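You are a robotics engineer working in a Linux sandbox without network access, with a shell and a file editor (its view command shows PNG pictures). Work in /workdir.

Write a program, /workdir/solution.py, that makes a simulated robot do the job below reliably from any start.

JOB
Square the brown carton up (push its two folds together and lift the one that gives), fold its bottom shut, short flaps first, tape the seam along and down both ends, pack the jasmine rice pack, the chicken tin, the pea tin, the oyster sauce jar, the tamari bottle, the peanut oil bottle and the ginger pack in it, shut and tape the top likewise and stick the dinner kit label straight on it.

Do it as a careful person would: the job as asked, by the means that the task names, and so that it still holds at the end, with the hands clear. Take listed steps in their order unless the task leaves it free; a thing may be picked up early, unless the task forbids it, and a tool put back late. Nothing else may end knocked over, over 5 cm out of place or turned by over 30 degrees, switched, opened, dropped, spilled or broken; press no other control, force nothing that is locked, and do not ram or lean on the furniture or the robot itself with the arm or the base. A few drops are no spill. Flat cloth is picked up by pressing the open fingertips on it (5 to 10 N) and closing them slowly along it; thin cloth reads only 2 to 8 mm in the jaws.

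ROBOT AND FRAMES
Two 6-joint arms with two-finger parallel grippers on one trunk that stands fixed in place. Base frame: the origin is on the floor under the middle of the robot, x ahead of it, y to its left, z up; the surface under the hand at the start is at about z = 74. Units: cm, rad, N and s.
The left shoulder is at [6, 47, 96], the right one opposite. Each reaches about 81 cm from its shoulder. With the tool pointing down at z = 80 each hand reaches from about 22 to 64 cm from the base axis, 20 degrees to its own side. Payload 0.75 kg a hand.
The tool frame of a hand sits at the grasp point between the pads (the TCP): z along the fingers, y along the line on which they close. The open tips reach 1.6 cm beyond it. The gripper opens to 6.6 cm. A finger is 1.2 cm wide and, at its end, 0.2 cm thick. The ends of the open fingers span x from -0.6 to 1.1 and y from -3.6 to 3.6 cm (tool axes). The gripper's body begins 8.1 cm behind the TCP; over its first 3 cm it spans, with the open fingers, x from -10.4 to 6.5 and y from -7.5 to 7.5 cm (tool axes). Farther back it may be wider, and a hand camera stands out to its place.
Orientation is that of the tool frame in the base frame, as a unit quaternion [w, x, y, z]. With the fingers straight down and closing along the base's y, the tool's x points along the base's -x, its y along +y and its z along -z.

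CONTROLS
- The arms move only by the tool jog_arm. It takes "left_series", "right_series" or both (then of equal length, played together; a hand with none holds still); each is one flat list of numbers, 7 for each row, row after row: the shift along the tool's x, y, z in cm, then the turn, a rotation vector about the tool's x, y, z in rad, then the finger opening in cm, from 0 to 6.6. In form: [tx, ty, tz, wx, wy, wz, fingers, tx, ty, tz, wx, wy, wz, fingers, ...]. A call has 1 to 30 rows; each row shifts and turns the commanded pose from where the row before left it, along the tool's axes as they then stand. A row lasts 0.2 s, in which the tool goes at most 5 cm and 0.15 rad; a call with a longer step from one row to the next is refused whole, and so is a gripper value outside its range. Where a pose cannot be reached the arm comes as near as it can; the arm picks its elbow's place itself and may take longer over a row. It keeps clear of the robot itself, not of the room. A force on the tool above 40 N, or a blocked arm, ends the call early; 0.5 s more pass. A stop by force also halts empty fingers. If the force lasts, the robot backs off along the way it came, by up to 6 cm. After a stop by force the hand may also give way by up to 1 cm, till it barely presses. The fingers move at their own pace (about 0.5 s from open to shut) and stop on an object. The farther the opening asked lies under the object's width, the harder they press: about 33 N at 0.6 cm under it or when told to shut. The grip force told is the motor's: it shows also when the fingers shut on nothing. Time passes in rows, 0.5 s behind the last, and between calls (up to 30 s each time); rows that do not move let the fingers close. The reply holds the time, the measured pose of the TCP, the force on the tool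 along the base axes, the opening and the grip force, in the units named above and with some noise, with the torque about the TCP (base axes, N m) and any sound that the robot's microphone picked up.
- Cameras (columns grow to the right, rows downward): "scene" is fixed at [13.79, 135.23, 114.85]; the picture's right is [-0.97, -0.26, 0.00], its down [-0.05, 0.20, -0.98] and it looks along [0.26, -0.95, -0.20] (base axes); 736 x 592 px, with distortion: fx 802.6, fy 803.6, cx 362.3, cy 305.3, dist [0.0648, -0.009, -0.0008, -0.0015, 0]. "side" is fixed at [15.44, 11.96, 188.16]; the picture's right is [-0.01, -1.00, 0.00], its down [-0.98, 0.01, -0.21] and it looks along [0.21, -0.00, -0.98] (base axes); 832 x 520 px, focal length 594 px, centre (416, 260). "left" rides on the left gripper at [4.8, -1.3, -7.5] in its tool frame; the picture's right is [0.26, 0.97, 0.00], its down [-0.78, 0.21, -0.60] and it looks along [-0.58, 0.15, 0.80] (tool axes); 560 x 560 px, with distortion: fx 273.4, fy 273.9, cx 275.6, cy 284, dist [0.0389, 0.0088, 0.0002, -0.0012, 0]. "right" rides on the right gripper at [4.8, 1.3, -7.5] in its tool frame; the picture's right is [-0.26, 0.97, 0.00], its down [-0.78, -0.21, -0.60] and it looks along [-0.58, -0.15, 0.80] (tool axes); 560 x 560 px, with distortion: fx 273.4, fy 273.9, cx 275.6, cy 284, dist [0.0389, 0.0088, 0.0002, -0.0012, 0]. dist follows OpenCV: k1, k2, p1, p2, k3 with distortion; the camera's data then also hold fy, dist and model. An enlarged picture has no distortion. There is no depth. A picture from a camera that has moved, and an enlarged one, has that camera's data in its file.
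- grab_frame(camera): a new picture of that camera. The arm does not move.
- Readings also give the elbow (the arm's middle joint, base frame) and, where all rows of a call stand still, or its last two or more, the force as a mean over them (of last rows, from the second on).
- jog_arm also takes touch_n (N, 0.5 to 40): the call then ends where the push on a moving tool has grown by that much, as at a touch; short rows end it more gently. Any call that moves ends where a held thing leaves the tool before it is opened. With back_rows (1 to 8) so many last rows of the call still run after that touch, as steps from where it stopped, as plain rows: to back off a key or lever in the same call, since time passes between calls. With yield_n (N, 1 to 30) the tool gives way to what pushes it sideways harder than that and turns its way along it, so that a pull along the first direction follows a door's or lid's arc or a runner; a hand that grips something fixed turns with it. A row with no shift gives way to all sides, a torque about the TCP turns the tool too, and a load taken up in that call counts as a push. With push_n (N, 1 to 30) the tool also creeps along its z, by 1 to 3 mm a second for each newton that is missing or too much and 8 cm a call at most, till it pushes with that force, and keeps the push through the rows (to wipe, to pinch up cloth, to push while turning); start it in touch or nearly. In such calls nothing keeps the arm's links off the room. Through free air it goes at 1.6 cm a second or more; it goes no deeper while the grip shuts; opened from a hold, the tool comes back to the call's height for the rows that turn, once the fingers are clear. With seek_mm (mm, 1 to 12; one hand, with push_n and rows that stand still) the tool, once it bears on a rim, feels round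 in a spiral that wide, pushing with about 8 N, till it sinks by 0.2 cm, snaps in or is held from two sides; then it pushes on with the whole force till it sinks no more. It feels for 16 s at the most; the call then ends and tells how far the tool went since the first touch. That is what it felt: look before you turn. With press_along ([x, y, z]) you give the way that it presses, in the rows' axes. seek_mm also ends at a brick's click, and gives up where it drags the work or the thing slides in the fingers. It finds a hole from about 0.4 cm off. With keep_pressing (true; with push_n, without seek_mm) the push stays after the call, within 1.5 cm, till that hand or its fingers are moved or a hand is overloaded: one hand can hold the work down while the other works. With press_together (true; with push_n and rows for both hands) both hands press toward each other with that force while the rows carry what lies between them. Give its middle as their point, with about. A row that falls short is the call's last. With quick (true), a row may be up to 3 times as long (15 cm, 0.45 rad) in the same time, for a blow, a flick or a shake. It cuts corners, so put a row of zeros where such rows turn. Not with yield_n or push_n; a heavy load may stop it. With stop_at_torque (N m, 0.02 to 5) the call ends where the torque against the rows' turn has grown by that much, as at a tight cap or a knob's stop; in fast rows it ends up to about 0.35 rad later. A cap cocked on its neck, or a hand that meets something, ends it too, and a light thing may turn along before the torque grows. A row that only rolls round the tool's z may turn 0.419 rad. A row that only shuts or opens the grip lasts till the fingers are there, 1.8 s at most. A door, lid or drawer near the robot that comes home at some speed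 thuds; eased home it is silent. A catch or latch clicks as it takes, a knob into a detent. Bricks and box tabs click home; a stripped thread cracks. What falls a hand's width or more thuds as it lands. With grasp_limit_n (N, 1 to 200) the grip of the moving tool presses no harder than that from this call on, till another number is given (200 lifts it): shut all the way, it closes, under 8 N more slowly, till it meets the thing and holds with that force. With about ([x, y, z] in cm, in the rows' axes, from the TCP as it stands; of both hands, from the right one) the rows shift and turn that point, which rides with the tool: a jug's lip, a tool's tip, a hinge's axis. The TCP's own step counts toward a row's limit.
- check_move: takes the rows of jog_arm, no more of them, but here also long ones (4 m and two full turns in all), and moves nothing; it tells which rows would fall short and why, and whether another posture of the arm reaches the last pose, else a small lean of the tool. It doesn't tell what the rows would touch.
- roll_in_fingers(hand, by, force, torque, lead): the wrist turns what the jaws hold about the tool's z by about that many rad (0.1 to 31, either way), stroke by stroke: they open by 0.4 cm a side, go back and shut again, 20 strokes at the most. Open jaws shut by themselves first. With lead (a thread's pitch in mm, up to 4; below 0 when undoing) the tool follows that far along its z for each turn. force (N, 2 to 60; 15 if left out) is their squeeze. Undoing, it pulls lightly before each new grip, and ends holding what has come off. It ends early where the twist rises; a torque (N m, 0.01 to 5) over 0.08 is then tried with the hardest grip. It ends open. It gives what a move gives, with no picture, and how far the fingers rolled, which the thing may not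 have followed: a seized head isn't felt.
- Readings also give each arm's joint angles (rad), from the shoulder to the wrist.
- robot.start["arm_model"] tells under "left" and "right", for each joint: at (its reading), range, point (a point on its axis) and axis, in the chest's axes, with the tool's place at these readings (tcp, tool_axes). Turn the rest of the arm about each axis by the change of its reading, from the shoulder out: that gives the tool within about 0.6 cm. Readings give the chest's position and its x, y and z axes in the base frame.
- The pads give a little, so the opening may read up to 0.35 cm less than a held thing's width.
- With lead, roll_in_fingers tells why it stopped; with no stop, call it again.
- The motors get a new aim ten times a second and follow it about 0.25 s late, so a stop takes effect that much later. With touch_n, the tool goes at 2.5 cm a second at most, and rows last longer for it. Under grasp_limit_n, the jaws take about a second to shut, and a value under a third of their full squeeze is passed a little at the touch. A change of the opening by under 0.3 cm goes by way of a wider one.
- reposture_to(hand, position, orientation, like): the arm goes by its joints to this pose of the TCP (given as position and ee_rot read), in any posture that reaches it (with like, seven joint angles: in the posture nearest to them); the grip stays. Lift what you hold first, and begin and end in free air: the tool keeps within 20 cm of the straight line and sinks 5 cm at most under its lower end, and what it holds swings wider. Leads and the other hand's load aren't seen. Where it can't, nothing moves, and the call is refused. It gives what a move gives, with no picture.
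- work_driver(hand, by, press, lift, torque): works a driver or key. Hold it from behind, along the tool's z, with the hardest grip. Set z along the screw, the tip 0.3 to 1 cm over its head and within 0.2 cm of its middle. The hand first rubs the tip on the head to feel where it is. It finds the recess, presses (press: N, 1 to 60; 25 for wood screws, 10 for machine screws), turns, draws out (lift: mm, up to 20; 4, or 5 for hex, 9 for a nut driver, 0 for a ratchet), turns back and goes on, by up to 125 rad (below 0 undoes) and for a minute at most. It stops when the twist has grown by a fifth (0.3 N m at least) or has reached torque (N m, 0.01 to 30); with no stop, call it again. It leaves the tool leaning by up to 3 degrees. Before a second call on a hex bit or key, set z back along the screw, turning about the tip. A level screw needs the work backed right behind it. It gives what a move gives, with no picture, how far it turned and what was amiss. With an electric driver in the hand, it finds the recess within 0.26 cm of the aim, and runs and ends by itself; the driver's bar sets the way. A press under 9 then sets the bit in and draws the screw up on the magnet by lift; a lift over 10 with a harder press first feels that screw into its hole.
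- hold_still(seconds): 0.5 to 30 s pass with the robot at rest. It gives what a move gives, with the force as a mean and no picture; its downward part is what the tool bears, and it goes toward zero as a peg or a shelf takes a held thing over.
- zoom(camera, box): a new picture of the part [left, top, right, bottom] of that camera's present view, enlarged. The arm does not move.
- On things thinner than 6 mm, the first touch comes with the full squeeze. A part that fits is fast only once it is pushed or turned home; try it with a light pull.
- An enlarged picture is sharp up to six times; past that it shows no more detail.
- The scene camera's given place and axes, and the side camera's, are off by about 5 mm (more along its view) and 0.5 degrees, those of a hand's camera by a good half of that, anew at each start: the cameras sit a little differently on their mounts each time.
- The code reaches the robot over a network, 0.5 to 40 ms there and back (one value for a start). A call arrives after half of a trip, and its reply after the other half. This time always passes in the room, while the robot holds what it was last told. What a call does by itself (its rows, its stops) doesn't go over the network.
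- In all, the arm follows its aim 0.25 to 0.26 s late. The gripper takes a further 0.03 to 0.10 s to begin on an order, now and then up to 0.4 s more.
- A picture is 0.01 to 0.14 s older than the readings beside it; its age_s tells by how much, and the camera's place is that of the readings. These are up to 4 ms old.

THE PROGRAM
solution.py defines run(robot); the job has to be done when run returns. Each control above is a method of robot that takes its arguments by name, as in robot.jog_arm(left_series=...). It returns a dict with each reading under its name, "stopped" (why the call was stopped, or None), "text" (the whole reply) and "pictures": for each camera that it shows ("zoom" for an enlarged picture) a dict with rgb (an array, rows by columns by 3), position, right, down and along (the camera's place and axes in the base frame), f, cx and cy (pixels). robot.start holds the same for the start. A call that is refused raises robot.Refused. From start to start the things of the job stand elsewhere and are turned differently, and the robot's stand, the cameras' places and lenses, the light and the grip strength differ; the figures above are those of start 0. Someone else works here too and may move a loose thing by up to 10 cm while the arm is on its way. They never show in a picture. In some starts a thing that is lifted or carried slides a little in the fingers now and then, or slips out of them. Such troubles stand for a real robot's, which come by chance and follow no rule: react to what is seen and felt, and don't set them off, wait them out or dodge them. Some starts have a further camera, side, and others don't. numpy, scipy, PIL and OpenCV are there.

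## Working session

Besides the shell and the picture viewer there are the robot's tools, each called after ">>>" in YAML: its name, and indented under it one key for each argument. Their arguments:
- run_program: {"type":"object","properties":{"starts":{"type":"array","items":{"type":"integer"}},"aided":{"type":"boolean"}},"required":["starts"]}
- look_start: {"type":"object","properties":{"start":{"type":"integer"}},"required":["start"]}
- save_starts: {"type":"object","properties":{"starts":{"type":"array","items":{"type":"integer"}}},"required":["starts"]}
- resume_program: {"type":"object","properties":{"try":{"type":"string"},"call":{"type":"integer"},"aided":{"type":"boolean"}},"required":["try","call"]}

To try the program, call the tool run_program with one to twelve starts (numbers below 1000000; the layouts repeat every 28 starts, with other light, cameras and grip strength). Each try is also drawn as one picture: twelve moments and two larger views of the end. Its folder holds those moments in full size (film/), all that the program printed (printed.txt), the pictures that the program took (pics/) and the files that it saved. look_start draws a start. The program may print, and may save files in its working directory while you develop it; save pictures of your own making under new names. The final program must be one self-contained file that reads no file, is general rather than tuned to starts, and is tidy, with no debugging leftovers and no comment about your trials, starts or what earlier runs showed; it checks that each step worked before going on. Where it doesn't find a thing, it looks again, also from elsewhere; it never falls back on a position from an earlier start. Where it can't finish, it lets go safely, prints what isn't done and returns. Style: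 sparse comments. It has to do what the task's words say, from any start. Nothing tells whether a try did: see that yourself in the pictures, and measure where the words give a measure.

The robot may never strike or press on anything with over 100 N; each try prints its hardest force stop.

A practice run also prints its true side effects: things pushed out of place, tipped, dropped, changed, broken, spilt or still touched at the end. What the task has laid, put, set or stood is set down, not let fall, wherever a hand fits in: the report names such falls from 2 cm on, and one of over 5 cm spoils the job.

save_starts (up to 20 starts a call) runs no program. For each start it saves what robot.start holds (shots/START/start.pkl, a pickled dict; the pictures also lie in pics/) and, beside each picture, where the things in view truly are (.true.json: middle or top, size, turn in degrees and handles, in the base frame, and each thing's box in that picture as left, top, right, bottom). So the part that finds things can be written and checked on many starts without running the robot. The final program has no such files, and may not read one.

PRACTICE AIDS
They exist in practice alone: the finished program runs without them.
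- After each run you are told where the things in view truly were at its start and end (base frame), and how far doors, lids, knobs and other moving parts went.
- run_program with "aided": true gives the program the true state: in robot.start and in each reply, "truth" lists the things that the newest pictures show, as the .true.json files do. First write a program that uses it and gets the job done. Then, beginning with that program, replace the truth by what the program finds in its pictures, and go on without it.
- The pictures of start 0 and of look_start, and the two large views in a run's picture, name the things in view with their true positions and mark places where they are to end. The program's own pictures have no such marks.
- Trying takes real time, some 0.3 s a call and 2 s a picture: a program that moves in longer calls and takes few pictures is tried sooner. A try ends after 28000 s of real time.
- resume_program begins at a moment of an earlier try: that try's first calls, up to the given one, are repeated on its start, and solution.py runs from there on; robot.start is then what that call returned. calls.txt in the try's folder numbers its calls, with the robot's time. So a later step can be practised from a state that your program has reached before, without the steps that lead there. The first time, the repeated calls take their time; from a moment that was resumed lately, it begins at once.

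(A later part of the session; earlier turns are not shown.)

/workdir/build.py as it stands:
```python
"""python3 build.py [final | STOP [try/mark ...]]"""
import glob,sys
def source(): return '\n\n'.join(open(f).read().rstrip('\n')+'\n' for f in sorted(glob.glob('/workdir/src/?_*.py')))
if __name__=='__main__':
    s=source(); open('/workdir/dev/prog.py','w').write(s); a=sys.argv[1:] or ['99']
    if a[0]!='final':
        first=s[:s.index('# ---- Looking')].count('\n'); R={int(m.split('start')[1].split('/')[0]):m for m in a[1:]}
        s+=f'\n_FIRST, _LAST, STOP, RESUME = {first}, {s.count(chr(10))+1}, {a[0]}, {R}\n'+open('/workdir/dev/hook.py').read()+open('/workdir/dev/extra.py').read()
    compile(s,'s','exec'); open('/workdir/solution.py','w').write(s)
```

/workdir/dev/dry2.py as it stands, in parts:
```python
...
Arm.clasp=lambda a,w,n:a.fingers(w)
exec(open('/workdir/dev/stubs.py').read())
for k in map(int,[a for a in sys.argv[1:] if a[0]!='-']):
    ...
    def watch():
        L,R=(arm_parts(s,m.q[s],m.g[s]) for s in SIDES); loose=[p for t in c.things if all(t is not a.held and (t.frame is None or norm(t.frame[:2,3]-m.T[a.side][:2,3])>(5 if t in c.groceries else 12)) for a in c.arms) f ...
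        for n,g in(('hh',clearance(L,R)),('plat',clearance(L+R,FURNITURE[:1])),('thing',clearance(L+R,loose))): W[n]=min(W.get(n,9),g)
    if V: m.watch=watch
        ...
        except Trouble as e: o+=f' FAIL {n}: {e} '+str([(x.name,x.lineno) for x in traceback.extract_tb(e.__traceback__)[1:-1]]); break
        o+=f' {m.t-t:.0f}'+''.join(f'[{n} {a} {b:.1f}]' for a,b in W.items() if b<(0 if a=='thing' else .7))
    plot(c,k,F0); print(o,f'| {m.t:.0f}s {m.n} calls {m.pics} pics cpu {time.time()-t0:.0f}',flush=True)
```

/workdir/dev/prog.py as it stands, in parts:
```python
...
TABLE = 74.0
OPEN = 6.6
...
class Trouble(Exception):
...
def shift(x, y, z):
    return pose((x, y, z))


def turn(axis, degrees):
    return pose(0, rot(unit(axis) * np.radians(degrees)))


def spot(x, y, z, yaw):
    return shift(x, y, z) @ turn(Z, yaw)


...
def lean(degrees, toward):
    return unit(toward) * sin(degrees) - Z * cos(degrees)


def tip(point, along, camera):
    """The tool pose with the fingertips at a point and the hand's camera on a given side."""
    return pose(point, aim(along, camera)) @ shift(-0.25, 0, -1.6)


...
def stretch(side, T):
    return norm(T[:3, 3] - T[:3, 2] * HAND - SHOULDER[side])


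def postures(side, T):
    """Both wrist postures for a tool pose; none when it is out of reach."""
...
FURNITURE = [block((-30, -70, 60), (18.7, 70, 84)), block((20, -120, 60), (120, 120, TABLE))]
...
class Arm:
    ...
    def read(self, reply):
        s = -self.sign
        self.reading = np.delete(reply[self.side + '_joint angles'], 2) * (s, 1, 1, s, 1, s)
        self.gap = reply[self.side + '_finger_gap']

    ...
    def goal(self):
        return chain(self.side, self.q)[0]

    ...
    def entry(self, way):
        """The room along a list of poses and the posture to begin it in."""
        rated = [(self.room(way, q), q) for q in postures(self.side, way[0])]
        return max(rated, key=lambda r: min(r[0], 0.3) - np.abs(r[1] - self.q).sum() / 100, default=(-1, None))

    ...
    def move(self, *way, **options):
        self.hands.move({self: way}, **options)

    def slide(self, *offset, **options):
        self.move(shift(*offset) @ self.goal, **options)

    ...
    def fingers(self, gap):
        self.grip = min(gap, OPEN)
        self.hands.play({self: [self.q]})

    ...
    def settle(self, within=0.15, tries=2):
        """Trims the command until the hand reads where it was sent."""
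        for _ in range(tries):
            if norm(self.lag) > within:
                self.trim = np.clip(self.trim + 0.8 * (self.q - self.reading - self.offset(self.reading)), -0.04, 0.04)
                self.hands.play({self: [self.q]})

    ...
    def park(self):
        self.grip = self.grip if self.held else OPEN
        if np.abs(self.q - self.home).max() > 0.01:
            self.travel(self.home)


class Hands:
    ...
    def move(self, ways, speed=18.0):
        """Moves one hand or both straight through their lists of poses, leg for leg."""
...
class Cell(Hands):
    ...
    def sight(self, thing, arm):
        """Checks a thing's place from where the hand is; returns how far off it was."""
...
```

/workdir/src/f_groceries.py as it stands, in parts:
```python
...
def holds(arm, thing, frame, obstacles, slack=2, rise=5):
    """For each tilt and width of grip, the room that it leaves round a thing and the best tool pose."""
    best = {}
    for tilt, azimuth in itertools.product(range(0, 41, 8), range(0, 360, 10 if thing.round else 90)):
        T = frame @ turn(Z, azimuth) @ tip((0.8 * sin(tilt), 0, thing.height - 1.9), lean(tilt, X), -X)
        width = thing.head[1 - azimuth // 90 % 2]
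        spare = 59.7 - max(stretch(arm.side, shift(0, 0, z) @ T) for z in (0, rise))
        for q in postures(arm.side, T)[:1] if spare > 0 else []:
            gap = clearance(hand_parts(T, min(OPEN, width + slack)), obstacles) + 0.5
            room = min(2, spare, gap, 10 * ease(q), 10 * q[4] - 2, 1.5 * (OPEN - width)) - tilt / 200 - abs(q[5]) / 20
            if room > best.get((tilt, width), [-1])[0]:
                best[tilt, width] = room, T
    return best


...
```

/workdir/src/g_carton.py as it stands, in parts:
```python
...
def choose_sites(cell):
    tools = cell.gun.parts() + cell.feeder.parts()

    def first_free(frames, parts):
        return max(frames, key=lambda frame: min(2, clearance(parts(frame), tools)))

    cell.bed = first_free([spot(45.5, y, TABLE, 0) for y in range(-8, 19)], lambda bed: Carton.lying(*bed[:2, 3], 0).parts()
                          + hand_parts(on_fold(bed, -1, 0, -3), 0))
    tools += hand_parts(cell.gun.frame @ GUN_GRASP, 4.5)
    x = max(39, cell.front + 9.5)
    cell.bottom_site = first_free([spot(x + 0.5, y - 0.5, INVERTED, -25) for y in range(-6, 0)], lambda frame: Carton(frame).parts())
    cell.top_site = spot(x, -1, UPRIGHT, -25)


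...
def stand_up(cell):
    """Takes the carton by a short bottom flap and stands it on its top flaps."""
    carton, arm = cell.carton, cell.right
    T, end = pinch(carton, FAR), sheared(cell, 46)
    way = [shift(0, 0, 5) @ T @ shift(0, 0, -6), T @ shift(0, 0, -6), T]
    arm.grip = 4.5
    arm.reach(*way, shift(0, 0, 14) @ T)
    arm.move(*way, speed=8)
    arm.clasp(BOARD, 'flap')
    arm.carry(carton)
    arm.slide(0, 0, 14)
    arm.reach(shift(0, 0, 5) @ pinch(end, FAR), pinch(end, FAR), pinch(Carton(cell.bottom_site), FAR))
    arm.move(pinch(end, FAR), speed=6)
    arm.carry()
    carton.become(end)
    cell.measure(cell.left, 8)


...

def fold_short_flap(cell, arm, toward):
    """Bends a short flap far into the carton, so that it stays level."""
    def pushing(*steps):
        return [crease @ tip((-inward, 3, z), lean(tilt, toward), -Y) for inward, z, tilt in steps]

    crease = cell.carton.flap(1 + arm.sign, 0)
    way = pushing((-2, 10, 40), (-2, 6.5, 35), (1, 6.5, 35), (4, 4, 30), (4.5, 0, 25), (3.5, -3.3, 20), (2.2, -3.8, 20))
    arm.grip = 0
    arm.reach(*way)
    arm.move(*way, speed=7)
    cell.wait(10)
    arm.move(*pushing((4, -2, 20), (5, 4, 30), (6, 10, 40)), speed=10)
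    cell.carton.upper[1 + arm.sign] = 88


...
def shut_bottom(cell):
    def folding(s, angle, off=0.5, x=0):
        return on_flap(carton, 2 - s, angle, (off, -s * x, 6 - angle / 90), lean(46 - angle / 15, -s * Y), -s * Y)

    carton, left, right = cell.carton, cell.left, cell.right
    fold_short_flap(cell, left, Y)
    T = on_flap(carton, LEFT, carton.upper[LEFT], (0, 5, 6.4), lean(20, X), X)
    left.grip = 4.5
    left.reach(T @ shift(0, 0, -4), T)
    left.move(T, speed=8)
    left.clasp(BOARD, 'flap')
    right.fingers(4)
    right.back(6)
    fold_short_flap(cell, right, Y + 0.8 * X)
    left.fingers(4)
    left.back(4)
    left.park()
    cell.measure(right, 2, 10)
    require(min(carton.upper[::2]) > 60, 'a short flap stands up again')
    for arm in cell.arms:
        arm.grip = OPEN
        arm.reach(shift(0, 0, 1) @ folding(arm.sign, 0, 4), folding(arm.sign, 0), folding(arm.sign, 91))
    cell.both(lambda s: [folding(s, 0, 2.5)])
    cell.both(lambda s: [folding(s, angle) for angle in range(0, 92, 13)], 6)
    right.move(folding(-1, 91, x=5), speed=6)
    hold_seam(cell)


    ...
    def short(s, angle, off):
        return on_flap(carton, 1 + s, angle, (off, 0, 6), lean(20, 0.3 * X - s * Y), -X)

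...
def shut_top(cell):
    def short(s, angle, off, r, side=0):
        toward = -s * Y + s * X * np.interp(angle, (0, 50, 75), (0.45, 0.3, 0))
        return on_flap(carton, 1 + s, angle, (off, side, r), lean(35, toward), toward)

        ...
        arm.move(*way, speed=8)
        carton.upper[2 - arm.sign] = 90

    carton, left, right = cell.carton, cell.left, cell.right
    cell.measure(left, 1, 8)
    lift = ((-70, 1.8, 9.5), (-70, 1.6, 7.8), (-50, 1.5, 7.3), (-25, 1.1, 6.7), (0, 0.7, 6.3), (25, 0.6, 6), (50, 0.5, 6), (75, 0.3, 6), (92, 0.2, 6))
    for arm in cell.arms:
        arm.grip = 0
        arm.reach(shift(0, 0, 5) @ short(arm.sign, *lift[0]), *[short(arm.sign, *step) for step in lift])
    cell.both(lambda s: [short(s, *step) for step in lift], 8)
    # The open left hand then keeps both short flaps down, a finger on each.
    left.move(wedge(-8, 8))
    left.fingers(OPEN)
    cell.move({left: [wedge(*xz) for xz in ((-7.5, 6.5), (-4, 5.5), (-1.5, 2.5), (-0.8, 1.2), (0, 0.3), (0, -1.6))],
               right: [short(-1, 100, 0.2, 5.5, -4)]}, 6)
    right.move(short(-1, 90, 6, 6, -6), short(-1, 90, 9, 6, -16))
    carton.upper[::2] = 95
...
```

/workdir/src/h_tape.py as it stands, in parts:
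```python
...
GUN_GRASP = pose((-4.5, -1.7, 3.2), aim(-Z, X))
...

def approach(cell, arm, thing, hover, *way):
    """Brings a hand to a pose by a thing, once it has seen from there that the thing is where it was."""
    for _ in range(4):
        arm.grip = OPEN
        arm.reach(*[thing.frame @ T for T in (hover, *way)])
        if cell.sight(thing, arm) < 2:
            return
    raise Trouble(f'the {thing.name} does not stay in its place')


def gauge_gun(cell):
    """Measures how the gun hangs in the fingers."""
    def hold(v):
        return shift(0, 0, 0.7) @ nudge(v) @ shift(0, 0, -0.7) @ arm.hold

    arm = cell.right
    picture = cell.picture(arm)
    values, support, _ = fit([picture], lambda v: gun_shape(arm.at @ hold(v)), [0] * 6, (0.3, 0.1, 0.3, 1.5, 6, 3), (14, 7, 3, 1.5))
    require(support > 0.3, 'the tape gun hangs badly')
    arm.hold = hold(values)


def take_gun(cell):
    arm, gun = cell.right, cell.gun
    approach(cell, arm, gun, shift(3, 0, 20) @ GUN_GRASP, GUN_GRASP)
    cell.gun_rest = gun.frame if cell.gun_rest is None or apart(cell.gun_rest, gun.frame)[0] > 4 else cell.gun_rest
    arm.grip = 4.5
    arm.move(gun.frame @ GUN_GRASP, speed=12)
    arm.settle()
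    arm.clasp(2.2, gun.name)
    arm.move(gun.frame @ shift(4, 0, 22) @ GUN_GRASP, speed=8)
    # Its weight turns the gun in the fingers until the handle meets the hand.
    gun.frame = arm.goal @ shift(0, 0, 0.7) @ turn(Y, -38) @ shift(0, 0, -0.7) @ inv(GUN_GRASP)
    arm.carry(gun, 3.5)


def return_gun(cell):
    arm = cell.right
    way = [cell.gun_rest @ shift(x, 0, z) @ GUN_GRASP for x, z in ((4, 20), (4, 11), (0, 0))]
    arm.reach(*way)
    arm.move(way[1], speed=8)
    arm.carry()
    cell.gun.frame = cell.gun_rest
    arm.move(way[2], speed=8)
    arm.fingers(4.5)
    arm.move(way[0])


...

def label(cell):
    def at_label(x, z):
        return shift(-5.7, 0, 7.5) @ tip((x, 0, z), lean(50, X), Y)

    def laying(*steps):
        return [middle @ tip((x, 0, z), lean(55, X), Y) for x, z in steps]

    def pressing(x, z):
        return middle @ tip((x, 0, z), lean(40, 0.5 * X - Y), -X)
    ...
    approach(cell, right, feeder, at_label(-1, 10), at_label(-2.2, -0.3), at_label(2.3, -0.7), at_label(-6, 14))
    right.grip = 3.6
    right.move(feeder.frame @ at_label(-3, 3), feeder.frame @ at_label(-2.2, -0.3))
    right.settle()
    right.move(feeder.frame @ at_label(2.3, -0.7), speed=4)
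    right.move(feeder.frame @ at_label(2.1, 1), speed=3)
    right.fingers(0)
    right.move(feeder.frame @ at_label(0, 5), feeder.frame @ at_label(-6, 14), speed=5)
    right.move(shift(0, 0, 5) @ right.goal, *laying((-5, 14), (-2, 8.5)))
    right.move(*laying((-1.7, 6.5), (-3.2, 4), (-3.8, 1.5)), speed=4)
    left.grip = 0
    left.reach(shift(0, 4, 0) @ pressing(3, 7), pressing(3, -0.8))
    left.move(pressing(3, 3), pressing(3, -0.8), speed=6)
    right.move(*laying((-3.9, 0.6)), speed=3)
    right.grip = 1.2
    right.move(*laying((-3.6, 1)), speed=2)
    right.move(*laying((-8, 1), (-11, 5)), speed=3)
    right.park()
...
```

```bash
cd /workdir; python3 - <<'EOF'
p='/workdir/src/g_carton.py'; s=open(p).read()
s=s.replace("way = [shift(0, 0, 5) @ T @ shift(0, 0, -6), T @ shift(0, 0, -6), T]","way = [shift(0, 0, 5) @ T @ shift(-2, 0, -6.3), T @ shift(-2, 0, -6.3), T]")
s=s.replace("spot(45.5, y, TABLE, 0)","spot(46, y, TABLE, 0)")
open(p,'w').write(s)
p='/workdir/src/h_tape.py'; s=open(p).read()
a=s.index("def approach"); b=s.index("def gauge_gun")
s=s[:a]+'''def approach(cell, arm, thing, way):
    """Brings a hand to the head of a way that depends on a thing's frame, and sees that the thing is still there."""
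    for _ in range(4):
        arm.grip = OPEN
        arm.reach(*way(thing.frame))
        if cell.sight(thing, arm) < 2:
            arm.reach(*way(thing.frame))
            return way(thing.frame)
    raise Trouble(f'the {thing.name} does not stay in its place')


def gun_way(arm, frame):
    """The way down to the gun's handle, turned a little where the wrist needs that."""
    ways = [[frame @ shift(x, 0, z) @ GUN_GRASP @ turn(Z, skew) for x, z in ((4, 20), (4, 11), (0, 0))] for skew in (0, 4, -4, 8, -8, 12, -12)]
    return max(ways, key=lambda way: min(0.06, arm.entry(way)[0]))


'''+s[b:]
s=s.replace("    approach(cell, arm, gun, shift(3, 0, 20) @ GUN_GRASP, GUN_GRASP)\n","    high, _, grasp = approach(cell, arm, gun, lambda frame: gun_way(arm, frame))\n")
s=s.replace("arm.move(gun.frame @ GUN_GRASP, speed=12)","arm.move(shift(0, 0, 5) @ grasp, grasp, speed=12)").replace("arm.move(gun.frame @ shift(4, 0, 22) @ GUN_GRASP, speed=8)","arm.move(high, speed=8)")
s=s.replace("way = [cell.gun_rest @ shift(x, 0, z) @ GUN_GRASP for x, z in ((4, 20), (4, 11), (0, 0))]","way = gun_way(arm, cell.gun_rest)")
a=s.index("def label(cell)"); b=s.index("    right.move(shift(0, 0, 5) @ right.goal, *laying")
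s=s[:a]+'''def peel_label(cell):
    def way(frame):
        ways = [[frame @ tip((x - 5.7, 0, z + 7.5), lean(tilt, X), camera) for x, z in steps]
                for tilt in (50, 44, 56, 38) for camera in (Y, -Y)]
        return max(ways, key=lambda way: min(0.1, arm.entry(way)[0]))

    arm = cell.right
    steps = ((-4, 9), (-3, 3), (-2.2, -0.3), (2.3, -0.7), (2.1, 1), (0, 5), (-6, 14))
    poses = approach(cell, arm, cell.feeder, way)
    arm.grip = 3.6
    arm.move(*poses[1:3])
    arm.settle()
    arm.move(poses[3], speed=4)
    arm.move(poses[4], speed=3)
    arm.fingers(0)
    arm.move(*poses[5:], speed=5)


def label(cell):
    def laying(*steps):
        return [middle @ tip((x, 0, z), lean(55, X), camera) for x, z in steps]

    def pressing(x, z):
        return middle @ tip((x, 0, z), lean(40, 0.5 * X - Y), -X)

    left, right = cell.left, cell.right
    middle = cell.carton.top @ shift(0, -4, 0.1)
    left.park()
    peel_label(cell)
    camera = Y * np.sign(right.goal[1, 0])
'''+s[b:]
s=s.replace("    right.move(shift(0, 0, 5) @ right.goal, *laying((-5, 14), (-2, 8.5)))\n","    right.slide(0, 0, 5)\n    right.reach(*laying((-5, 15), (-2, 6.5), (-4, 0.6), (-11, 5)))\n    right.move(*laying((-2, 8.5)))\n")
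open(p,'w').write(s)
p='/workdir/dev/dry2.py'; s=open(p).read()
s=s.replace("W[n]=min(W.get(n,9),g)","W[n]=min(W.get(n,(9,0)),(g,[x.lineno for x in traceback.extract_stack()[1:3]]))")
s=s.replace("f'[{n} {a} {b:.1f}]' for a,b in W.items()","f'[{n} {a} {b:.1f} {l}]' for a,(b,l) in W.items()")
s=s.replace("exec(open(","""_r=Arm.reach
def reach(a,*way):
    r=a.entry(way)[0]
    if r<(.05 if V else 0):
        print('room %.2f'%r,traceback.extract_stack()[-2][1:3],a.side)
        for T in way*bool(r<=0): print('   %.1f'%stretch(a.side,T),postures(a.side,T)[:1])
    _r(a,*way)
Arm.reach=reach
exec(open(""")
open(p,'w').write(s)
EOF
cd dev; timeout 570 python3 dry2.py -v 1 14 | cut -c1-900
```

```text
1: 5 84 17 30 18[stand it up plat -2.1 [1278, 475]] 17 81[fold the bottom hh -1.0 [1352, 1322]] 80 34 31 25 24[pack the chicken tin plat -0.6 [1603, 1143]][pack the chicken tin thing -0.5 [1603, 1143]] 25 23 20 22 46 45 80 64[stick the label on hh -0.3 [1579, 475]] | 771s 444 calls 48 pics cpu 17
room -1.00 (1430, 'shut_top') right
   60.4 []
   59.6 [array([0.43, 1.06, 0.56, 0.57, 1.28, 1.92])]
   58.5 [array([0.45, 0.98, 0.73, 0.58, 1.2 , 1.89])]
   58.0 [array([0.47, 0.91, 0.78, 0.58, 1.2 , 1.91])]
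   56.8 [array([0.51, 0.81, 0.91, 0.57, 1.16, 1.93])]
   55.2 [array([0.56, 0.72, 1.04, 0.57, 1.09, 1.95])]
   53.1 [array([0.61, 0.64, 1.2 , 0.57, 0.96, 2.  ])]
   51.1 [array([0.66, 0.6 , 1.33, 0.57, 0.83, 2.07])]
   48.1 [array([0.75, 0.55, 1.5 , 0.42, 0.55, 2.46])]
   47.7 [array([0.76, 0.58, 1.53, 0.45, 0.5 , 2.42])]
14: 4 73 20 29 22[stand it up plat -1.8 [1278, 475]] 19 81[fold the bottom hh -1.5 [1354, 481]] 79 34 31 27 30[pack the chicken tin thing -0.5 [1603, 1143]] 21 24 21 26[pack the peanut oil bottle thing -0.2 [1603, 1143]] 23 FAIL fold the top: the right hand cannot work at [45. -4. 86.] [('shut_top', 1430), ('reach', 44), ('reach', 545)] | 572s 321 calls 40 pics cpu 12
```

```bash
cd /workdir; python3 - <<'EOF'
p='/workdir/src/g_carton.py'; s=open(p).read()
s=s.replace("(off, side, r), lean(35, toward)","(off, side, r), lean(np.interp(angle, (-50, 25), (42, 32)), toward)")
s=s.replace("x = max(39, cell.front + 9.5)","x = np.clip(cell.front + 9, 39, 40)")
s=s.replace("fold_short_flap(cell, right, Y + 0.8 * X)","fold_short_flap(cell, right)").replace("fold_short_flap(cell, left, Y)","fold_short_flap(cell, left)").replace("def fold_short_flap(cell, arm, toward)","def fold_short_flap(cell, arm)").replace("lean(tilt, toward), -Y)","lean(tilt, Y), -Y)").replace("(6, 10, 40)","(5, 10, 40)")
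s=s.replace("arm.reach(shift(0, 0, 5) @ short(","arm.reach(shift(0, 0, 2) @ short(")
open(p,'w').write(s)
p='/workdir/src/f_groceries.py'; s=open(p).read()
s=s.replace("min(OPEN, width + slack)), obstacles)","min(OPEN, width + slack)), obstacles + FURNITURE)")
open(p,'w').write(s)
EOF
cd dev; (timeout 570 python3 dry2.py -v 14 0 2 3 > /tmp/a.txt 2>&1 & sleep 1;  timeout 570 python3 dry2.py -v 4 5 26 16| cut -c1-600; wait; cut -c1-600 /tmp/a.txt); cd ..; python3 build.py; python3 dev/smoke.py 0
```

```text
4: 4 46 15 31 22[stand it up plat -1.8 [1278, 475]] 18 81 82 34 31 28 30[pack the chicken tin thing -0.8 [1603, 1143]] 23 22 22 23[pack the peanut oil bottle thing -0.2 [1603, 1143]] 26 46 80 58[stick the label on hh -0.7 [1579, 475]] | 723s 391 calls 42 pics cpu 17
5: 4 47 20 30 18[stand it up plat -2.2 [1278, 475]] 18 80 FAIL tape the bottom: the right hand finds no free way [('tape', 1516), ('reach', 44), ('reach', 546), ('travel', 539)] | 236s 130 calls 13 pics cpu 6
26: 4 53 15 31 20[stand it up plat -2.1 [1278, 475]] 18 79 82 34 31 25 29[pack the chicken tin thing -0.8 [1603, 1143]] 26 23 23 21[pack the peanut oil bottle thing -0.4 [1603, 1143]] 27 46 82 59[stick the label on hh -0.8 [1579, 475]] | 728s 391 calls 42 pics cpu 17
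16: 5 FAIL make room: there is no room for the carton [('make_room', 1221)] | 97s 97 calls 12 pics cpu 5
14: 4 73 20 29 22[stand it up plat -1.8 [1278, 475]] 19 83 79 34 31 27 30[pack the chicken tin thing -0.8 [1603, 1143]] 21 23 21 26[pack the peanut oil bottle thing -0.2 [1603, 1143]] 23 46 80 61[stick the label on hh -0.7 [1579, 475]] | 752s 404 calls 44 pics cpu 18
0: 4 70 15 31 19[stand it up plat -2.1 [1278, 475]] 18 79 80 34 31 27 29[pack the chicken tin thing -0.9 [1603, 1143]] 24 24 21 22[pack the peanut oil bottle thing -0.3 [1603, 1143]] 29 46 82 64[stick the label on hh -0.7 [1579, 475]] | 750s 407 calls 44 pics cpu 17
2: 4 62 15 30 18[stand it up plat -2.0 [1278, 475]] 18 79 FAIL tape the bottom: the right hand finds no free way [('tape', 1516), ('reach', 44), ('reach', 546), ('travel', 539)] | 238s 144 calls 15 pics cpu 6
3: 4 87 25 30 19[stand it up plat -2.1 [1278, 475]] 18 79 81 34 31 24 30[pack the chicken tin thing -0.9 [1603, 1143]] 28 22 21 23[pack the peanut oil bottle thing -0.4 [1603, 1143]] 28 46 82 62[stick the label on hh -0.8 [1579, 475]] | 777s 426 calls 46 pics cpu 17
# m19 call 507 t 782 real 14 tape the top
# m20 call 541 t 846 real 15 stick the label on
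DONE
```

>>> run_program:
  starts: [0,3,4,14,26,7]
  aided: true

```text
start 0: the program ran to its end; ended at 232 s after 173 calls; force stops 1, the hardest at 41 N; side effects: kit carton back is still touched; kit carton left is still touched; picture: runs/059_start0/film.png
truly, at the start (base frame, cm): brown carton middle [46.1, 5.3, 74.2], turned -102.0 degrees; jasmine rice pack middle [48.2, 43.9, 78.4], turned 143.0 degrees; brown carton inside top [41.2, 6.3, 82.3], turned -102.0 degrees; chicken tin middle [65.9, 17.1, 77.0], turned 174.0 degrees; pea tin middle [61.0, 39.0, 77.7], turned -65.0 degrees; oyster sauce jar middle [46.7, 30.9, 77.3], turned 89.0 degrees; tamari bottle middle [32.0, 35.0, 78.5], turned 75.0 degrees; peanut oil bottle middle [53.4, 33.2, 78.0], turned -109.0 degrees; ginger pack middle [60.7, 28.2, 77.0], turned -103.0 degrees; dinner kit label middle [69.3, -31.4, 81.5], turned -110.0 degrees; brown carton back bottom flap middle [33.3, -8.4, 75.1], turned to 0.0 degrees (shut 90.0, open 0.0); brown carton right bottom flap middle [33.1, -11.4, 74.5], turned to -0.0 degrees (shut 90.0, open 0.0); brown carton back wall middle [42.8, -10.4, 75.1], turned to 178.0 degrees (shut 90.0, open 0.0); brown carton front bottom flap middle [36.6, 7.3, 74.2], turned to 0.0 degrees (shut 90.0, open 0.0); brown carton left bottom flap middle [37.7, 10.2, 74.8], turned to 0.0 degrees (shut 90.0, open 0.0); brown carton back top flap middle [52.2, -12.3, 75.1], turned to 0.0 degrees (shut 90.0, open 0.0)
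truly, at the end (base frame, cm): brown carton middle [46.4, 5.5, 74.4], turned -102.0 degrees; jasmine rice pack middle [35.7, 50.1, 78.4], turned -172.0 degrees; brown carton inside top [41.5, 6.3, 82.6], turned -102.0 degrees; chicken tin middle [46.1, 49.8, 77.0], turned 107.0 degrees; pea tin middle [61.0, 39.0, 77.7], turned -65.0 degrees; oyster sauce jar middle [56.0, 50.4, 77.3], turned 116.0 degrees; tamari bottle middle [32.0, 35.0, 78.5], turned 75.0 degrees; peanut oil bottle middle [38.1, 42.4, 78.0], turned -97.0 degrees; ginger pack middle [30.3, 42.5, 77.0], turned 169.0 degrees; dinner kit label middle [69.3, -31.4, 81.5], turned -110.0 degrees; brown carton left wall middle [47.0, 8.4, 75.1], turned to 2.0 degrees (shut 90.0, open 0.0); brown carton right bottom flap middle [33.4, -11.2, 74.3], turned to 0.2 degrees (shut 90.0, open 0.0); brown carton left bottom flap middle [38.0, 10.3, 75.1], turned to 0.0 degrees (shut 90.0, open 0.0); brown carton back wall middle [43.1, -10.2, 75.0], turned to 178.0 degrees (shut 90.0, open 0.0); brown carton back bottom flap middle [33.7, -8.2, 75.0], turned to 0.0 degrees (shut 90.0, open 0.0); brown carton front bottom flap middle [37.0, 7.5, 74.4], turned to 0.2 degrees (shut 90.0, open 0.0)
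truly, parts that move: brown carton back bottom flap turns from 90 (shut) to 0 (open) degrees: 0 at the start, 0 to 0 on the way, 0 at the end; brown carton right bottom flap turns from 90 (shut) to 0 (open) degrees: -0 at the start, -0 to 0.2 on the way, 0.2 at the end; brown carton back wall turns from 90 (shut) to 0 (open) degrees: 178 at the start, 178 to 178 on the way, 178 at the end; brown carton front bottom flap turns from 90 (shut) to 0 (open) degrees: 0 at the start, 0 to 0.2 on the way, 0.2 at the end; brown carton left bottom flap turns from 90 (shut) to 0 (open) degrees: 0 at the start, 0 to 0 on the way, 0 at the end; brown carton back top flap turns from 90 (shut) to 0 (open) degrees: 0 at the start, 0 to 0 on the way, 0 at the end; brown carton left wall turns from 90 (shut) to 0 (open) degrees: 2 at the start, 2 to 2 on the way, 2 at the end; brown carton left top flap turns from 90 (shut) to 0 (open) degrees: 0 at the start, 0 to 0 on the way, 0 at the end

start 3: the program ran to its end; ended at 171 s after 122 calls; force stops 0; side effects: none; picture: runs/059_start3/film.png
truly, at the start (base frame, cm): brown carton middle [45.2, -3.2, 74.2], turned -85.0 degrees; jasmine rice pack middle [32.3, 29.1, 78.4], turned 124.0 degrees; brown carton inside top [40.3, -3.6, 82.3], turned -85.0 degrees; chicken tin middle [34.4, 16.8, 77.0], turned 97.0 degrees; pea tin middle [44.2, 26.3, 77.7], turned 137.0 degrees; oyster sauce jar middle [61.2, 18.0, 77.3], turned 109.0 degrees; tamari bottle middle [55.9, 35.0, 78.5], turned 18.0 degrees; peanut oil bottle middle [43.9, 35.5, 78.0], turned 144.0 degrees; ginger pack middle [53.5, 25.4, 77.0], turned -131.0 degrees; dinner kit label middle [70.6, -29.9, 81.5], turned -113.0 degrees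; brown carton left bottom flap middle [35.8, -0.9, 74.8], turned to 0.0 degrees (shut 90.0, open 0.0); brown carton front bottom flap middle [35.6, -4.0, 74.2], turned to 0.0 degrees (shut 90.0, open 0.0); brown carton back bottom flap middle [37.0, -19.9, 75.1], turned to 0.0 degrees (shut 90.0, open 0.0); brown carton left wall middle [45.0, -0.2, 74.8], turned to 2.0 degrees (shut 90.0, open 0.0); brown carton back wall middle [46.6, -19.1, 75.1], turned to 178.0 degrees (shut 90.0, open 0.0); brown carton left top flap middle [54.2, 0.6, 74.8], turned to 0.0 degrees (shut 90.0, open 0.0)
truly, at the end (base frame, cm): brown carton middle [45.2, -3.2, 74.2], turned -85.0 degrees; jasmine rice pack middle [32.3, 29.1, 78.4], turned 124.0 degrees; brown carton inside top [40.3, -3.6, 82.3], turned -85.0 degrees; chicken tin middle [34.4, 16.8, 77.0], turned 97.0 degrees; pea tin middle [44.2, 26.3, 77.7], turned 137.0 degrees; oyster sauce jar middle [61.2, 18.0, 77.3], turned 109.0 degrees; tamari bottle middle [55.9, 35.0, 78.5], turned 18.0 degrees; peanut oil bottle middle [43.9, 35.5, 78.0], turned 144.0 degrees; ginger pack middle [53.5, 25.4, 77.0], turned -131.0 degrees; dinner kit label middle [70.6, -29.9, 81.5], turned -113.0 degrees; brown carton left wall middle [45.0, -0.2, 74.8], turned to 2.0 degrees (shut 90.0, open 0.0); brown carton left top flap middle [54.2, 0.6, 74.8], turned to 0.0 degrees (shut 90.0, open 0.0); knob bezel middle [41.7, 58.7, 74.4], turned -90.0 degrees; brown carton left bottom flap middle [35.8, -0.9, 74.8], turned to 0.0 degrees (shut 90.0, open 0.0); red tape gun middle [46.9, -38.3, 76.9], turned 26.0 degrees; igniter cap middle [57.2, 59.2, 75.5], turned -90.0 degrees
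truly, parts that move: brown carton left bottom flap turns from 90 (shut) to 0 (open) degrees: 0 at the start, 0 to 0 on the way, 0 at the end; brown carton front bottom flap turns from 90 (shut) to 0 (open) degrees: 0 at the start, 0 to 0 on the way, 0 at the end; brown carton back bottom flap turns from 90 (shut) to 0 (open) degrees: 0 at the start, 0 to 0 on the way, 0 at the end; brown carton left wall turns from 90 (shut) to 0 (open) degrees: 2 at the start, 2 to 2 on the way, 2 at the end; brown carton back wall turns from 90 (shut) to 0 (open) degrees: 178 at the start, 178 to 178 on the way, 178 at the end; brown carton left top flap turns from 90 (shut) to 0 (open) degrees: 0 at the start, 0 to 0 on the way, 0 at the end; brown carton front top flap turns from 90 (shut) to 0 (open) degrees: 0 at the start, 0 to 0 on the way, 0 at the end; brown carton right wall turns from 90 (shut) to 0 (open) degrees: 2 at the start, 2 to 2 on the way, 2 at the end

start 4: the program ran to its end; ended at 162 s after 121 calls; force stops 0; side effects: none; picture: runs/059_start4/film.png
truly, at the start (base frame, cm): brown carton middle [44.7, 13.0, 74.2], turned -90.0 degrees; jasmine rice pack middle [61.6, 50.4, 78.4], turned -43.0 degrees; brown carton inside top [39.7, 13.0, 82.3], turned -90.0 degrees; chicken tin middle [53.0, 29.6, 77.0], turned -158.0 degrees; pea tin middle [35.5, 29.0, 77.7], turned -3.0 degrees; oyster sauce jar middle [32.7, 40.2, 77.3], turned 85.0 degrees; tamari bottle middle [63.8, 40.1, 78.5], turned 74.0 degrees; peanut oil bottle middle [62.8, 27.7, 78.0], turned 22.0 degrees; ginger pack middle [29.8, 46.9, 77.0], turned 35.0 degrees; dinner kit label middle [66.7, -26.0, 81.5], turned -90.0 degrees; brown carton back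 bottom flap middle [35.1, -3.0, 75.1], turned to 0.0 degrees (shut 90.0, open 0.0); brown carton right bottom flap middle [35.5, -6.0, 74.5], turned to -0.0 degrees (shut 90.0, open 0.0); brown carton front bottom flap middle [35.1, 13.0, 74.2], turned to 0.0 degrees (shut 90.0, open 0.0); brown carton left bottom flap middle [35.5, 16.0, 74.8], turned to 0.0 degrees (shut 90.0, open 0.0); brown carton back wall middle [44.7, -3.0, 75.1], turned to 178.0 degrees (shut 90.0, open 0.0); brown carton right wall middle [44.7, -6.0, 74.5], turned to 2.0 degrees (shut 90.0, open 0.0)
truly, at the end (base frame, cm): brown carton middle [44.7, 13.0, 74.2], turned -90.0 degrees; jasmine rice pack middle [61.6, 50.4, 78.4], turned -43.0 degrees; brown carton inside top [39.7, 13.0, 82.3], turned -90.0 degrees; chicken tin middle [53.0, 29.6, 77.0], turned -158.0 degrees; pea tin middle [35.5, 29.0, 77.7], turned -3.0 degrees; oyster sauce jar middle [32.7, 40.2, 77.3], turned 85.0 degrees; tamari bottle middle [63.8, 40.1, 78.5], turned 74.0 degrees; peanut oil bottle middle [62.8, 27.7, 78.0], turned 22.0 degrees; ginger pack middle [29.8, 46.9, 77.0], turned 35.0 degrees; dinner kit label middle [66.7, -26.0, 81.5], turned -90.0 degrees; brown carton left top flap middle [53.9, 16.0, 74.8], turned to 0.0 degrees (shut 90.0, open 0.0); brown carton left wall middle [44.7, 16.0, 74.8], turned to 2.0 degrees (shut 90.0, open 0.0); brown carton front top flap middle [54.3, 13.0, 74.2], turned to 0.0 degrees (shut 90.0, open 0.0); brown carton left bottom flap middle [35.5, 16.0, 74.8], turned to 0.0 degrees (shut 90.0, open 0.0); brown carton front bottom flap middle [35.1, 13.0, 74.2], turned to 0.0 degrees (shut 90.0, open 0.0); red tape gun middle [46.1, -28.6, 76.9], turned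 10.0 degrees
truly, parts that move: brown carton back bottom flap turns from 90 (shut) to 0 (open) degrees: 0 at the start, 0 to 0 on the way, 0 at the end; brown carton right bottom flap turns from 90 (shut) to 0 (open) degrees: -0 at the start, -0 to -0 on the way, -0 at the end; brown carton front bottom flap turns from 90 (shut) to 0 (open) degrees: 0 at the start, 0 to 0 on the way, 0 at the end; brown carton left bottom flap turns from 90 (shut) to 0 (open) degrees: 0 at the start, 0 to 0 on the way, 0 at the end; brown carton back wall turns from 90 (shut) to 0 (open) degrees: 178 at the start, 178 to 178 on the way, 178 at the end; brown carton right wall turns from 90 (shut) to 0 (open) degrees: 2 at the start, 2 to 2 on the way, 2 at the end; brown carton left wall turns from 90 (shut) to 0 (open) degrees: 2 at the start, 2 to 2 on the way, 2 at the end; brown carton left top flap turns from 90 (shut) to 0 (open) degrees: 0 at the start, 0 to 0 on the way, 0 at the end

start 14: the program ran to its end; ended at 43 s after 36 calls; force stops 0; side effects: none; picture: runs/059_start14/film.png
truly, at the start (base frame, cm): brown carton middle [48.7, 24.4, 74.2], turned -102.0 degrees; jasmine rice pack middle [42.7, 49.1, 78.4], turned -123.0 degrees; brown carton inside top [43.9, 25.4, 82.3], turned -102.0 degrees; chicken tin middle [71.3, 19.5, 77.0], turned -116.0 degrees; pea tin middle [69.1, 28.3, 77.7], turned -11.0 degrees; oyster sauce jar middle [72.8, 41.5, 77.3], turned 1.0 degrees; tamari bottle middle [54.4, 43.4, 78.5], turned 134.0 degrees; peanut oil bottle middle [60.7, 50.5, 78.0], turned 137.0 degrees; ginger pack middle [36.0, 41.3, 77.0], turned -42.0 degrees; dinner kit label middle [74.6, -29.0, 81.5], turned -59.0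 degrees; brown carton right bottom flap middle [35.9, 7.6, 74.5], turned to -0.0 degrees (shut 90.0, open 0.0); brown carton back bottom flap middle [36.1, 10.7, 75.1], turned to 0.0 degrees (shut 90.0, open 0.0); brown carton back wall middle [45.5, 8.7, 75.1], turned to 178.0 degrees (shut 90.0, open 0.0); brown carton left bottom flap middle [40.3, 29.2, 74.8], turned to 0.0 degrees (shut 90.0, open 0.0); brown carton front bottom flap middle [39.3, 26.3, 74.2], turned to 0.0 degrees (shut 90.0, open 0.0); brown carton back top flap middle [55.0, 6.8, 75.1], turned to 0.0 degrees (shut 90.0, open 0.0)
truly, at the end (base frame, cm): brown carton middle [48.7, 24.4, 74.2], turned -102.0 degrees; jasmine rice pack middle [42.7, 49.1, 78.4], turned -123.0 degrees; brown carton inside top [43.9, 25.4, 82.3], turned -102.0 degrees; chicken tin middle [71.3, 19.5, 77.0], turned -116.0 degrees; pea tin middle [69.1, 28.3, 77.7], turned -11.0 degrees; oyster sauce jar middle [72.8, 41.5, 77.3], turned 1.0 degrees; tamari bottle middle [54.4, 43.4, 78.5], turned 134.0 degrees; peanut oil bottle middle [60.7, 50.5, 78.0], turned 137.0 degrees; ginger pack middle [36.0, 41.3, 77.0], turned -42.0 degrees; dinner kit label middle [74.6, -29.0, 81.5], turned -59.0 degrees; brown carton left bottom flap middle [40.3, 29.2, 74.8], turned to 0.0 degrees (shut 90.0, open 0.0); brown carton front bottom flap middle [39.3, 26.3, 74.2], turned to 0.0 degrees (shut 90.0, open 0.0); brown carton left wall middle [49.4, 27.3, 74.8], turned to 2.0 degrees (shut 90.0, open 0.0); brown carton back bottom flap middle [36.1, 10.7, 75.1], turned to 0.0 degrees (shut 90.0, open 0.0); knob bezel middle [46.7, 68.7, 74.4], turned -90.0 degrees; brown carton left top flap middle [58.4, 25.5, 74.8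], turned to 0.0 degrees (shut 90.0, open 0.0)
truly, parts that move: brown carton right bottom flap turns from 90 (shut) to 0 (open) degrees: -0 at the start, -0 to -0 on the way, -0 at the end; brown carton back bottom flap turns from 90 (shut) to 0 (open) degrees: 0 at the start, 0 to 0 on the way, 0 at the end; brown carton back wall turns from 90 (shut) to 0 (open) degrees: 178 at the start, 178 to 178 on the way, 178 at the end; brown carton left bottom flap turns from 90 (shut) to 0 (open) degrees: 0 at the start, 0 to 0 on the way, 0 at the end; brown carton front bottom flap turns from 90 (shut) to 0 (open) degrees: 0 at the start, 0 to 0 on the way, 0 at the end; brown carton back top flap turns from 90 (shut) to 0 (open) degrees: 0 at the start, 0 to 0 on the way, 0 at the end; brown carton left wall turns from 90 (shut) to 0 (open) degrees: 2 at the start, 2 to 2 on the way, 2 at the end; brown carton left top flap turns from 90 (shut) to 0 (open) degrees: 0 at the start, 0 to 0 on the way, 0 at the end

start 26: the program ran to its end; ended at 162 s after 120 calls; force stops 0; side effects: none; picture: runs/059_start26/film.png
truly, at the start (base frame, cm): brown carton middle [44.7, 8.0, 74.2], turned -90.0 degrees; jasmine rice pack middle [31.3, 38.6, 78.4], turned 162.0 degrees; brown carton inside top [39.7, 8.0, 82.3], turned -90.0 degrees; chicken tin middle [53.1, 30.5, 77.0], turned 168.0 degrees; pea tin middle [63.1, 13.4, 77.7], turned 106.0 degrees; oyster sauce jar middle [35.6, 47.8, 77.3], turned -118.0 degrees; tamari bottle middle [61.1, 44.0, 78.5], turned 158.0 degrees; peanut oil bottle middle [52.9, 22.9, 78.0], turned 94.0 degrees; ginger pack middle [38.9, 40.2, 77.0], turned 29.0 degrees; dinner kit label middle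 [66.7, -31.0, 81.5], turned -90.0 degrees; brown carton back bottom flap middle [35.1, -8.0, 75.1], turned to 0.0 degrees (shut 90.0, open 0.0); brown carton front bottom flap middle [35.1, 8.0, 74.2], turned to 0.0 degrees (shut 90.0, open 0.0); brown carton left bottom flap middle [35.5, 11.0, 74.8], turned to 0.0 degrees (shut 90.0, open 0.0); brown carton back wall middle [44.7, -8.0, 75.1], turned to 178.0 degrees (shut 90.0, open 0.0); brown carton left wall middle [44.7, 11.0, 74.8], turned to 2.0 degrees (shut 90.0, open 0.0); brown carton back top flap middle [54.3, -8.0, 75.1], turned to 0.0 degrees (shut 90.0, open 0.0)
truly, at the end (base frame, cm): brown carton middle [44.7, 8.0, 74.2], turned -90.0 degrees; jasmine rice pack middle [31.3, 38.6, 78.4], turned 162.0 degrees; brown carton inside top [39.7, 8.0, 82.3], turned -90.0 degrees; chicken tin middle [53.1, 30.5, 77.0], turned 168.0 degrees; pea tin middle [63.1, 13.4, 77.7], turned 106.0 degrees; oyster sauce jar middle [35.6, 47.8, 77.3], turned -118.0 degrees; tamari bottle middle [61.1, 44.0, 78.5], turned 158.0 degrees; peanut oil bottle middle [52.9, 22.9, 78.0], turned 94.0 degrees; ginger pack middle [38.9, 40.2, 77.0], turned 29.0 degrees; dinner kit label middle [66.7, -31.0, 81.5], turned -90.0 degrees; brown carton left wall middle [44.7, 11.0, 74.8], turned to 2.0 degrees (shut 90.0, open 0.0); brown carton left bottom flap middle [35.5, 11.0, 74.8], turned to 0.0 degrees (shut 90.0, open 0.0); brown carton left top flap middle [53.9, 11.0, 74.8], turned to 0.0 degrees (shut 90.0, open 0.0); brown carton front bottom flap middle [35.1, 8.0, 74.2], turned to 0.0 degrees (shut 90.0, open 0.0); brown carton front top flap middle [54.3, 8.0, 74.2], turned to 0.0 degrees (shut 90.0, open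 0.0); brown carton back wall middle [44.7, -8.0, 75.1], turned to 178.0 degrees (shut 90.0, open 0.0)
truly, parts that move: brown carton back bottom flap turns from 90 (shut) to 0 (open) degrees: 0 at the start, 0 to 0 on the way, 0 at the end; brown carton front bottom flap turns from 90 (shut) to 0 (open) degrees: 0 at the start, 0 to 0 on the way, 0 at the end; brown carton left bottom flap turns from 90 (shut) to 0 (open) degrees: 0 at the start, 0 to 0 on the way, 0 at the end; brown carton back wall turns from 90 (shut) to 0 (open) degrees: 178 at the start, 178 to 178 on the way, 178 at the end; brown carton left wall turns from 90 (shut) to 0 (open) degrees: 2 at the start, 2 to 2 on the way, 2 at the end; brown carton back top flap turns from 90 (shut) to 0 (open) degrees: 0 at the start, 0 to 0 on the way, 0 at the end; brown carton left top flap turns from 90 (shut) to 0 (open) degrees: 0 at the start, 0 to 0 on the way, 0 at the end; brown carton front top flap turns from 90 (shut) to 0 (open) degrees: 0 at the start, 0 to 0 on the way, 0 at the end

start 7: the program ran to its end; ended at 191 s after 139 calls; force stops 0; side effects: none; picture: runs/059_start7/film.png
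truly, at the start (base frame, cm): brown carton middle [31.4, -13.7, 74.2], turned -82.0 degrees; jasmine rice pack middle [41.8, 15.9, 78.4], turned -72.0 degrees; brown carton inside top [26.5, -14.4, 82.3], turned -82.0 degrees; chicken tin middle [48.7, 25.0, 77.0], turned -36.0 degrees; pea tin middle [52.9, 5.0, 77.7], turned 32.0 degrees; oyster sauce jar middle [55.2, 16.2, 77.3], turned 0.0 degrees; tamari bottle middle [44.5, 6.5, 78.5], turned -63.0 degrees; peanut oil bottle middle [59.0, 27.7, 78.0], turned 60.0 degrees; ginger pack middle [31.9, 16.5, 77.0], turned -57.0 degrees; dinner kit label middle [68.5, -42.0, 81.5], turned -113.0 degrees; flame ring middle [45.4, 69.0, 74.6], turned -90.0 degrees; burner cap middle [54.1, 69.0, 74.6], turned -90.0 degrees; burner head middle [36.7, 60.3, 75.2], turned -125.0 degrees; flame ring middle [45.4, 60.3, 74.6], turned -90.0 degrees; brown carton back wall middle [33.6, -29.6, 75.1], turned to 178.0 degrees (shut 90.0, open 0.0); brown carton back top flap middle [43.2, -28.2, 75.1], turned to 0.0 degrees (shut 90.0, open 0.0)
truly, at the end (base frame, cm): brown carton middle [31.4, -13.7, 74.2], turned -82.0 degrees; jasmine rice pack middle [35.0, 30.4, 78.4], turned -29.0 degrees; brown carton inside top [26.5, -14.4, 82.3], turned -82.0 degrees; chicken tin middle [48.7, 25.0, 77.0], turned -36.0 degrees; pea tin middle [52.9, 5.0, 77.7], turned 32.0 degrees; oyster sauce jar middle [55.2, 16.2, 77.3], turned 0.0 degrees; tamari bottle middle [44.5, 6.5, 78.5], turned -63.0 degrees; peanut oil bottle middle [59.0, 27.7, 78.0], turned 60.0 degrees; ginger pack middle [31.9, 16.5, 77.0], turned -57.0 degrees; dinner kit label middle [68.5, -42.0, 81.5], turned -113.0 degrees; brown carton left top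 flap middle [40.1, -9.5, 74.8], turned to 0.0 degrees (shut 90.0, open 0.0); brown carton left wall middle [31.0, -10.7, 74.8], turned to 2.0 degrees (shut 90.0, open 0.0); knob bezel middle [36.7, 43.7, 74.4], turned -90.0 degrees; stove knob middle [44.7, 44.2, 75.4], turned -60.0 degrees; brown carton front top flap middle [40.9, -12.4, 74.2], turned to 0.0 degrees (shut 90.0, open 0.0); red tape gun middle [44.6, -50.8, 76.9], turned -10.0 degrees
truly, parts that move: brown carton back wall turns from 90 (shut) to 0 (open) degrees: 178 at the start, 178 to 178 on the way, 178 at the end; brown carton back top flap turns from 90 (shut) to 0 (open) degrees: 0 at the start, 0 to 0 on the way, 0 at the end; brown carton front top flap turns from 90 (shut) to 0 (open) degrees: 0 at the start, 0 to 0 on the way, 0 at the end; brown carton left wall turns from 90 (shut) to 0 (open) degrees: 2 at the start, 2 to 2 on the way, 2 at the end; brown carton left top flap turns from 90 (shut) to 0 (open) degrees: 0 at the start, 0 to 0 on the way, 0 at the end; brown carton back bottom flap turns from 90 (shut) to 0 (open) degrees: 0 at the start, 0 to 0 on the way, 0 at the end; brown carton front bottom flap turns from 90 (shut) to 0 (open) degrees: 0 at the start, 0 to 0 on the way, 0 at the end; brown carton left bottom flap turns from 90 (shut) to 0 (open) degrees: 0 at the start, 0 to 0 on the way, 0 at the end
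```

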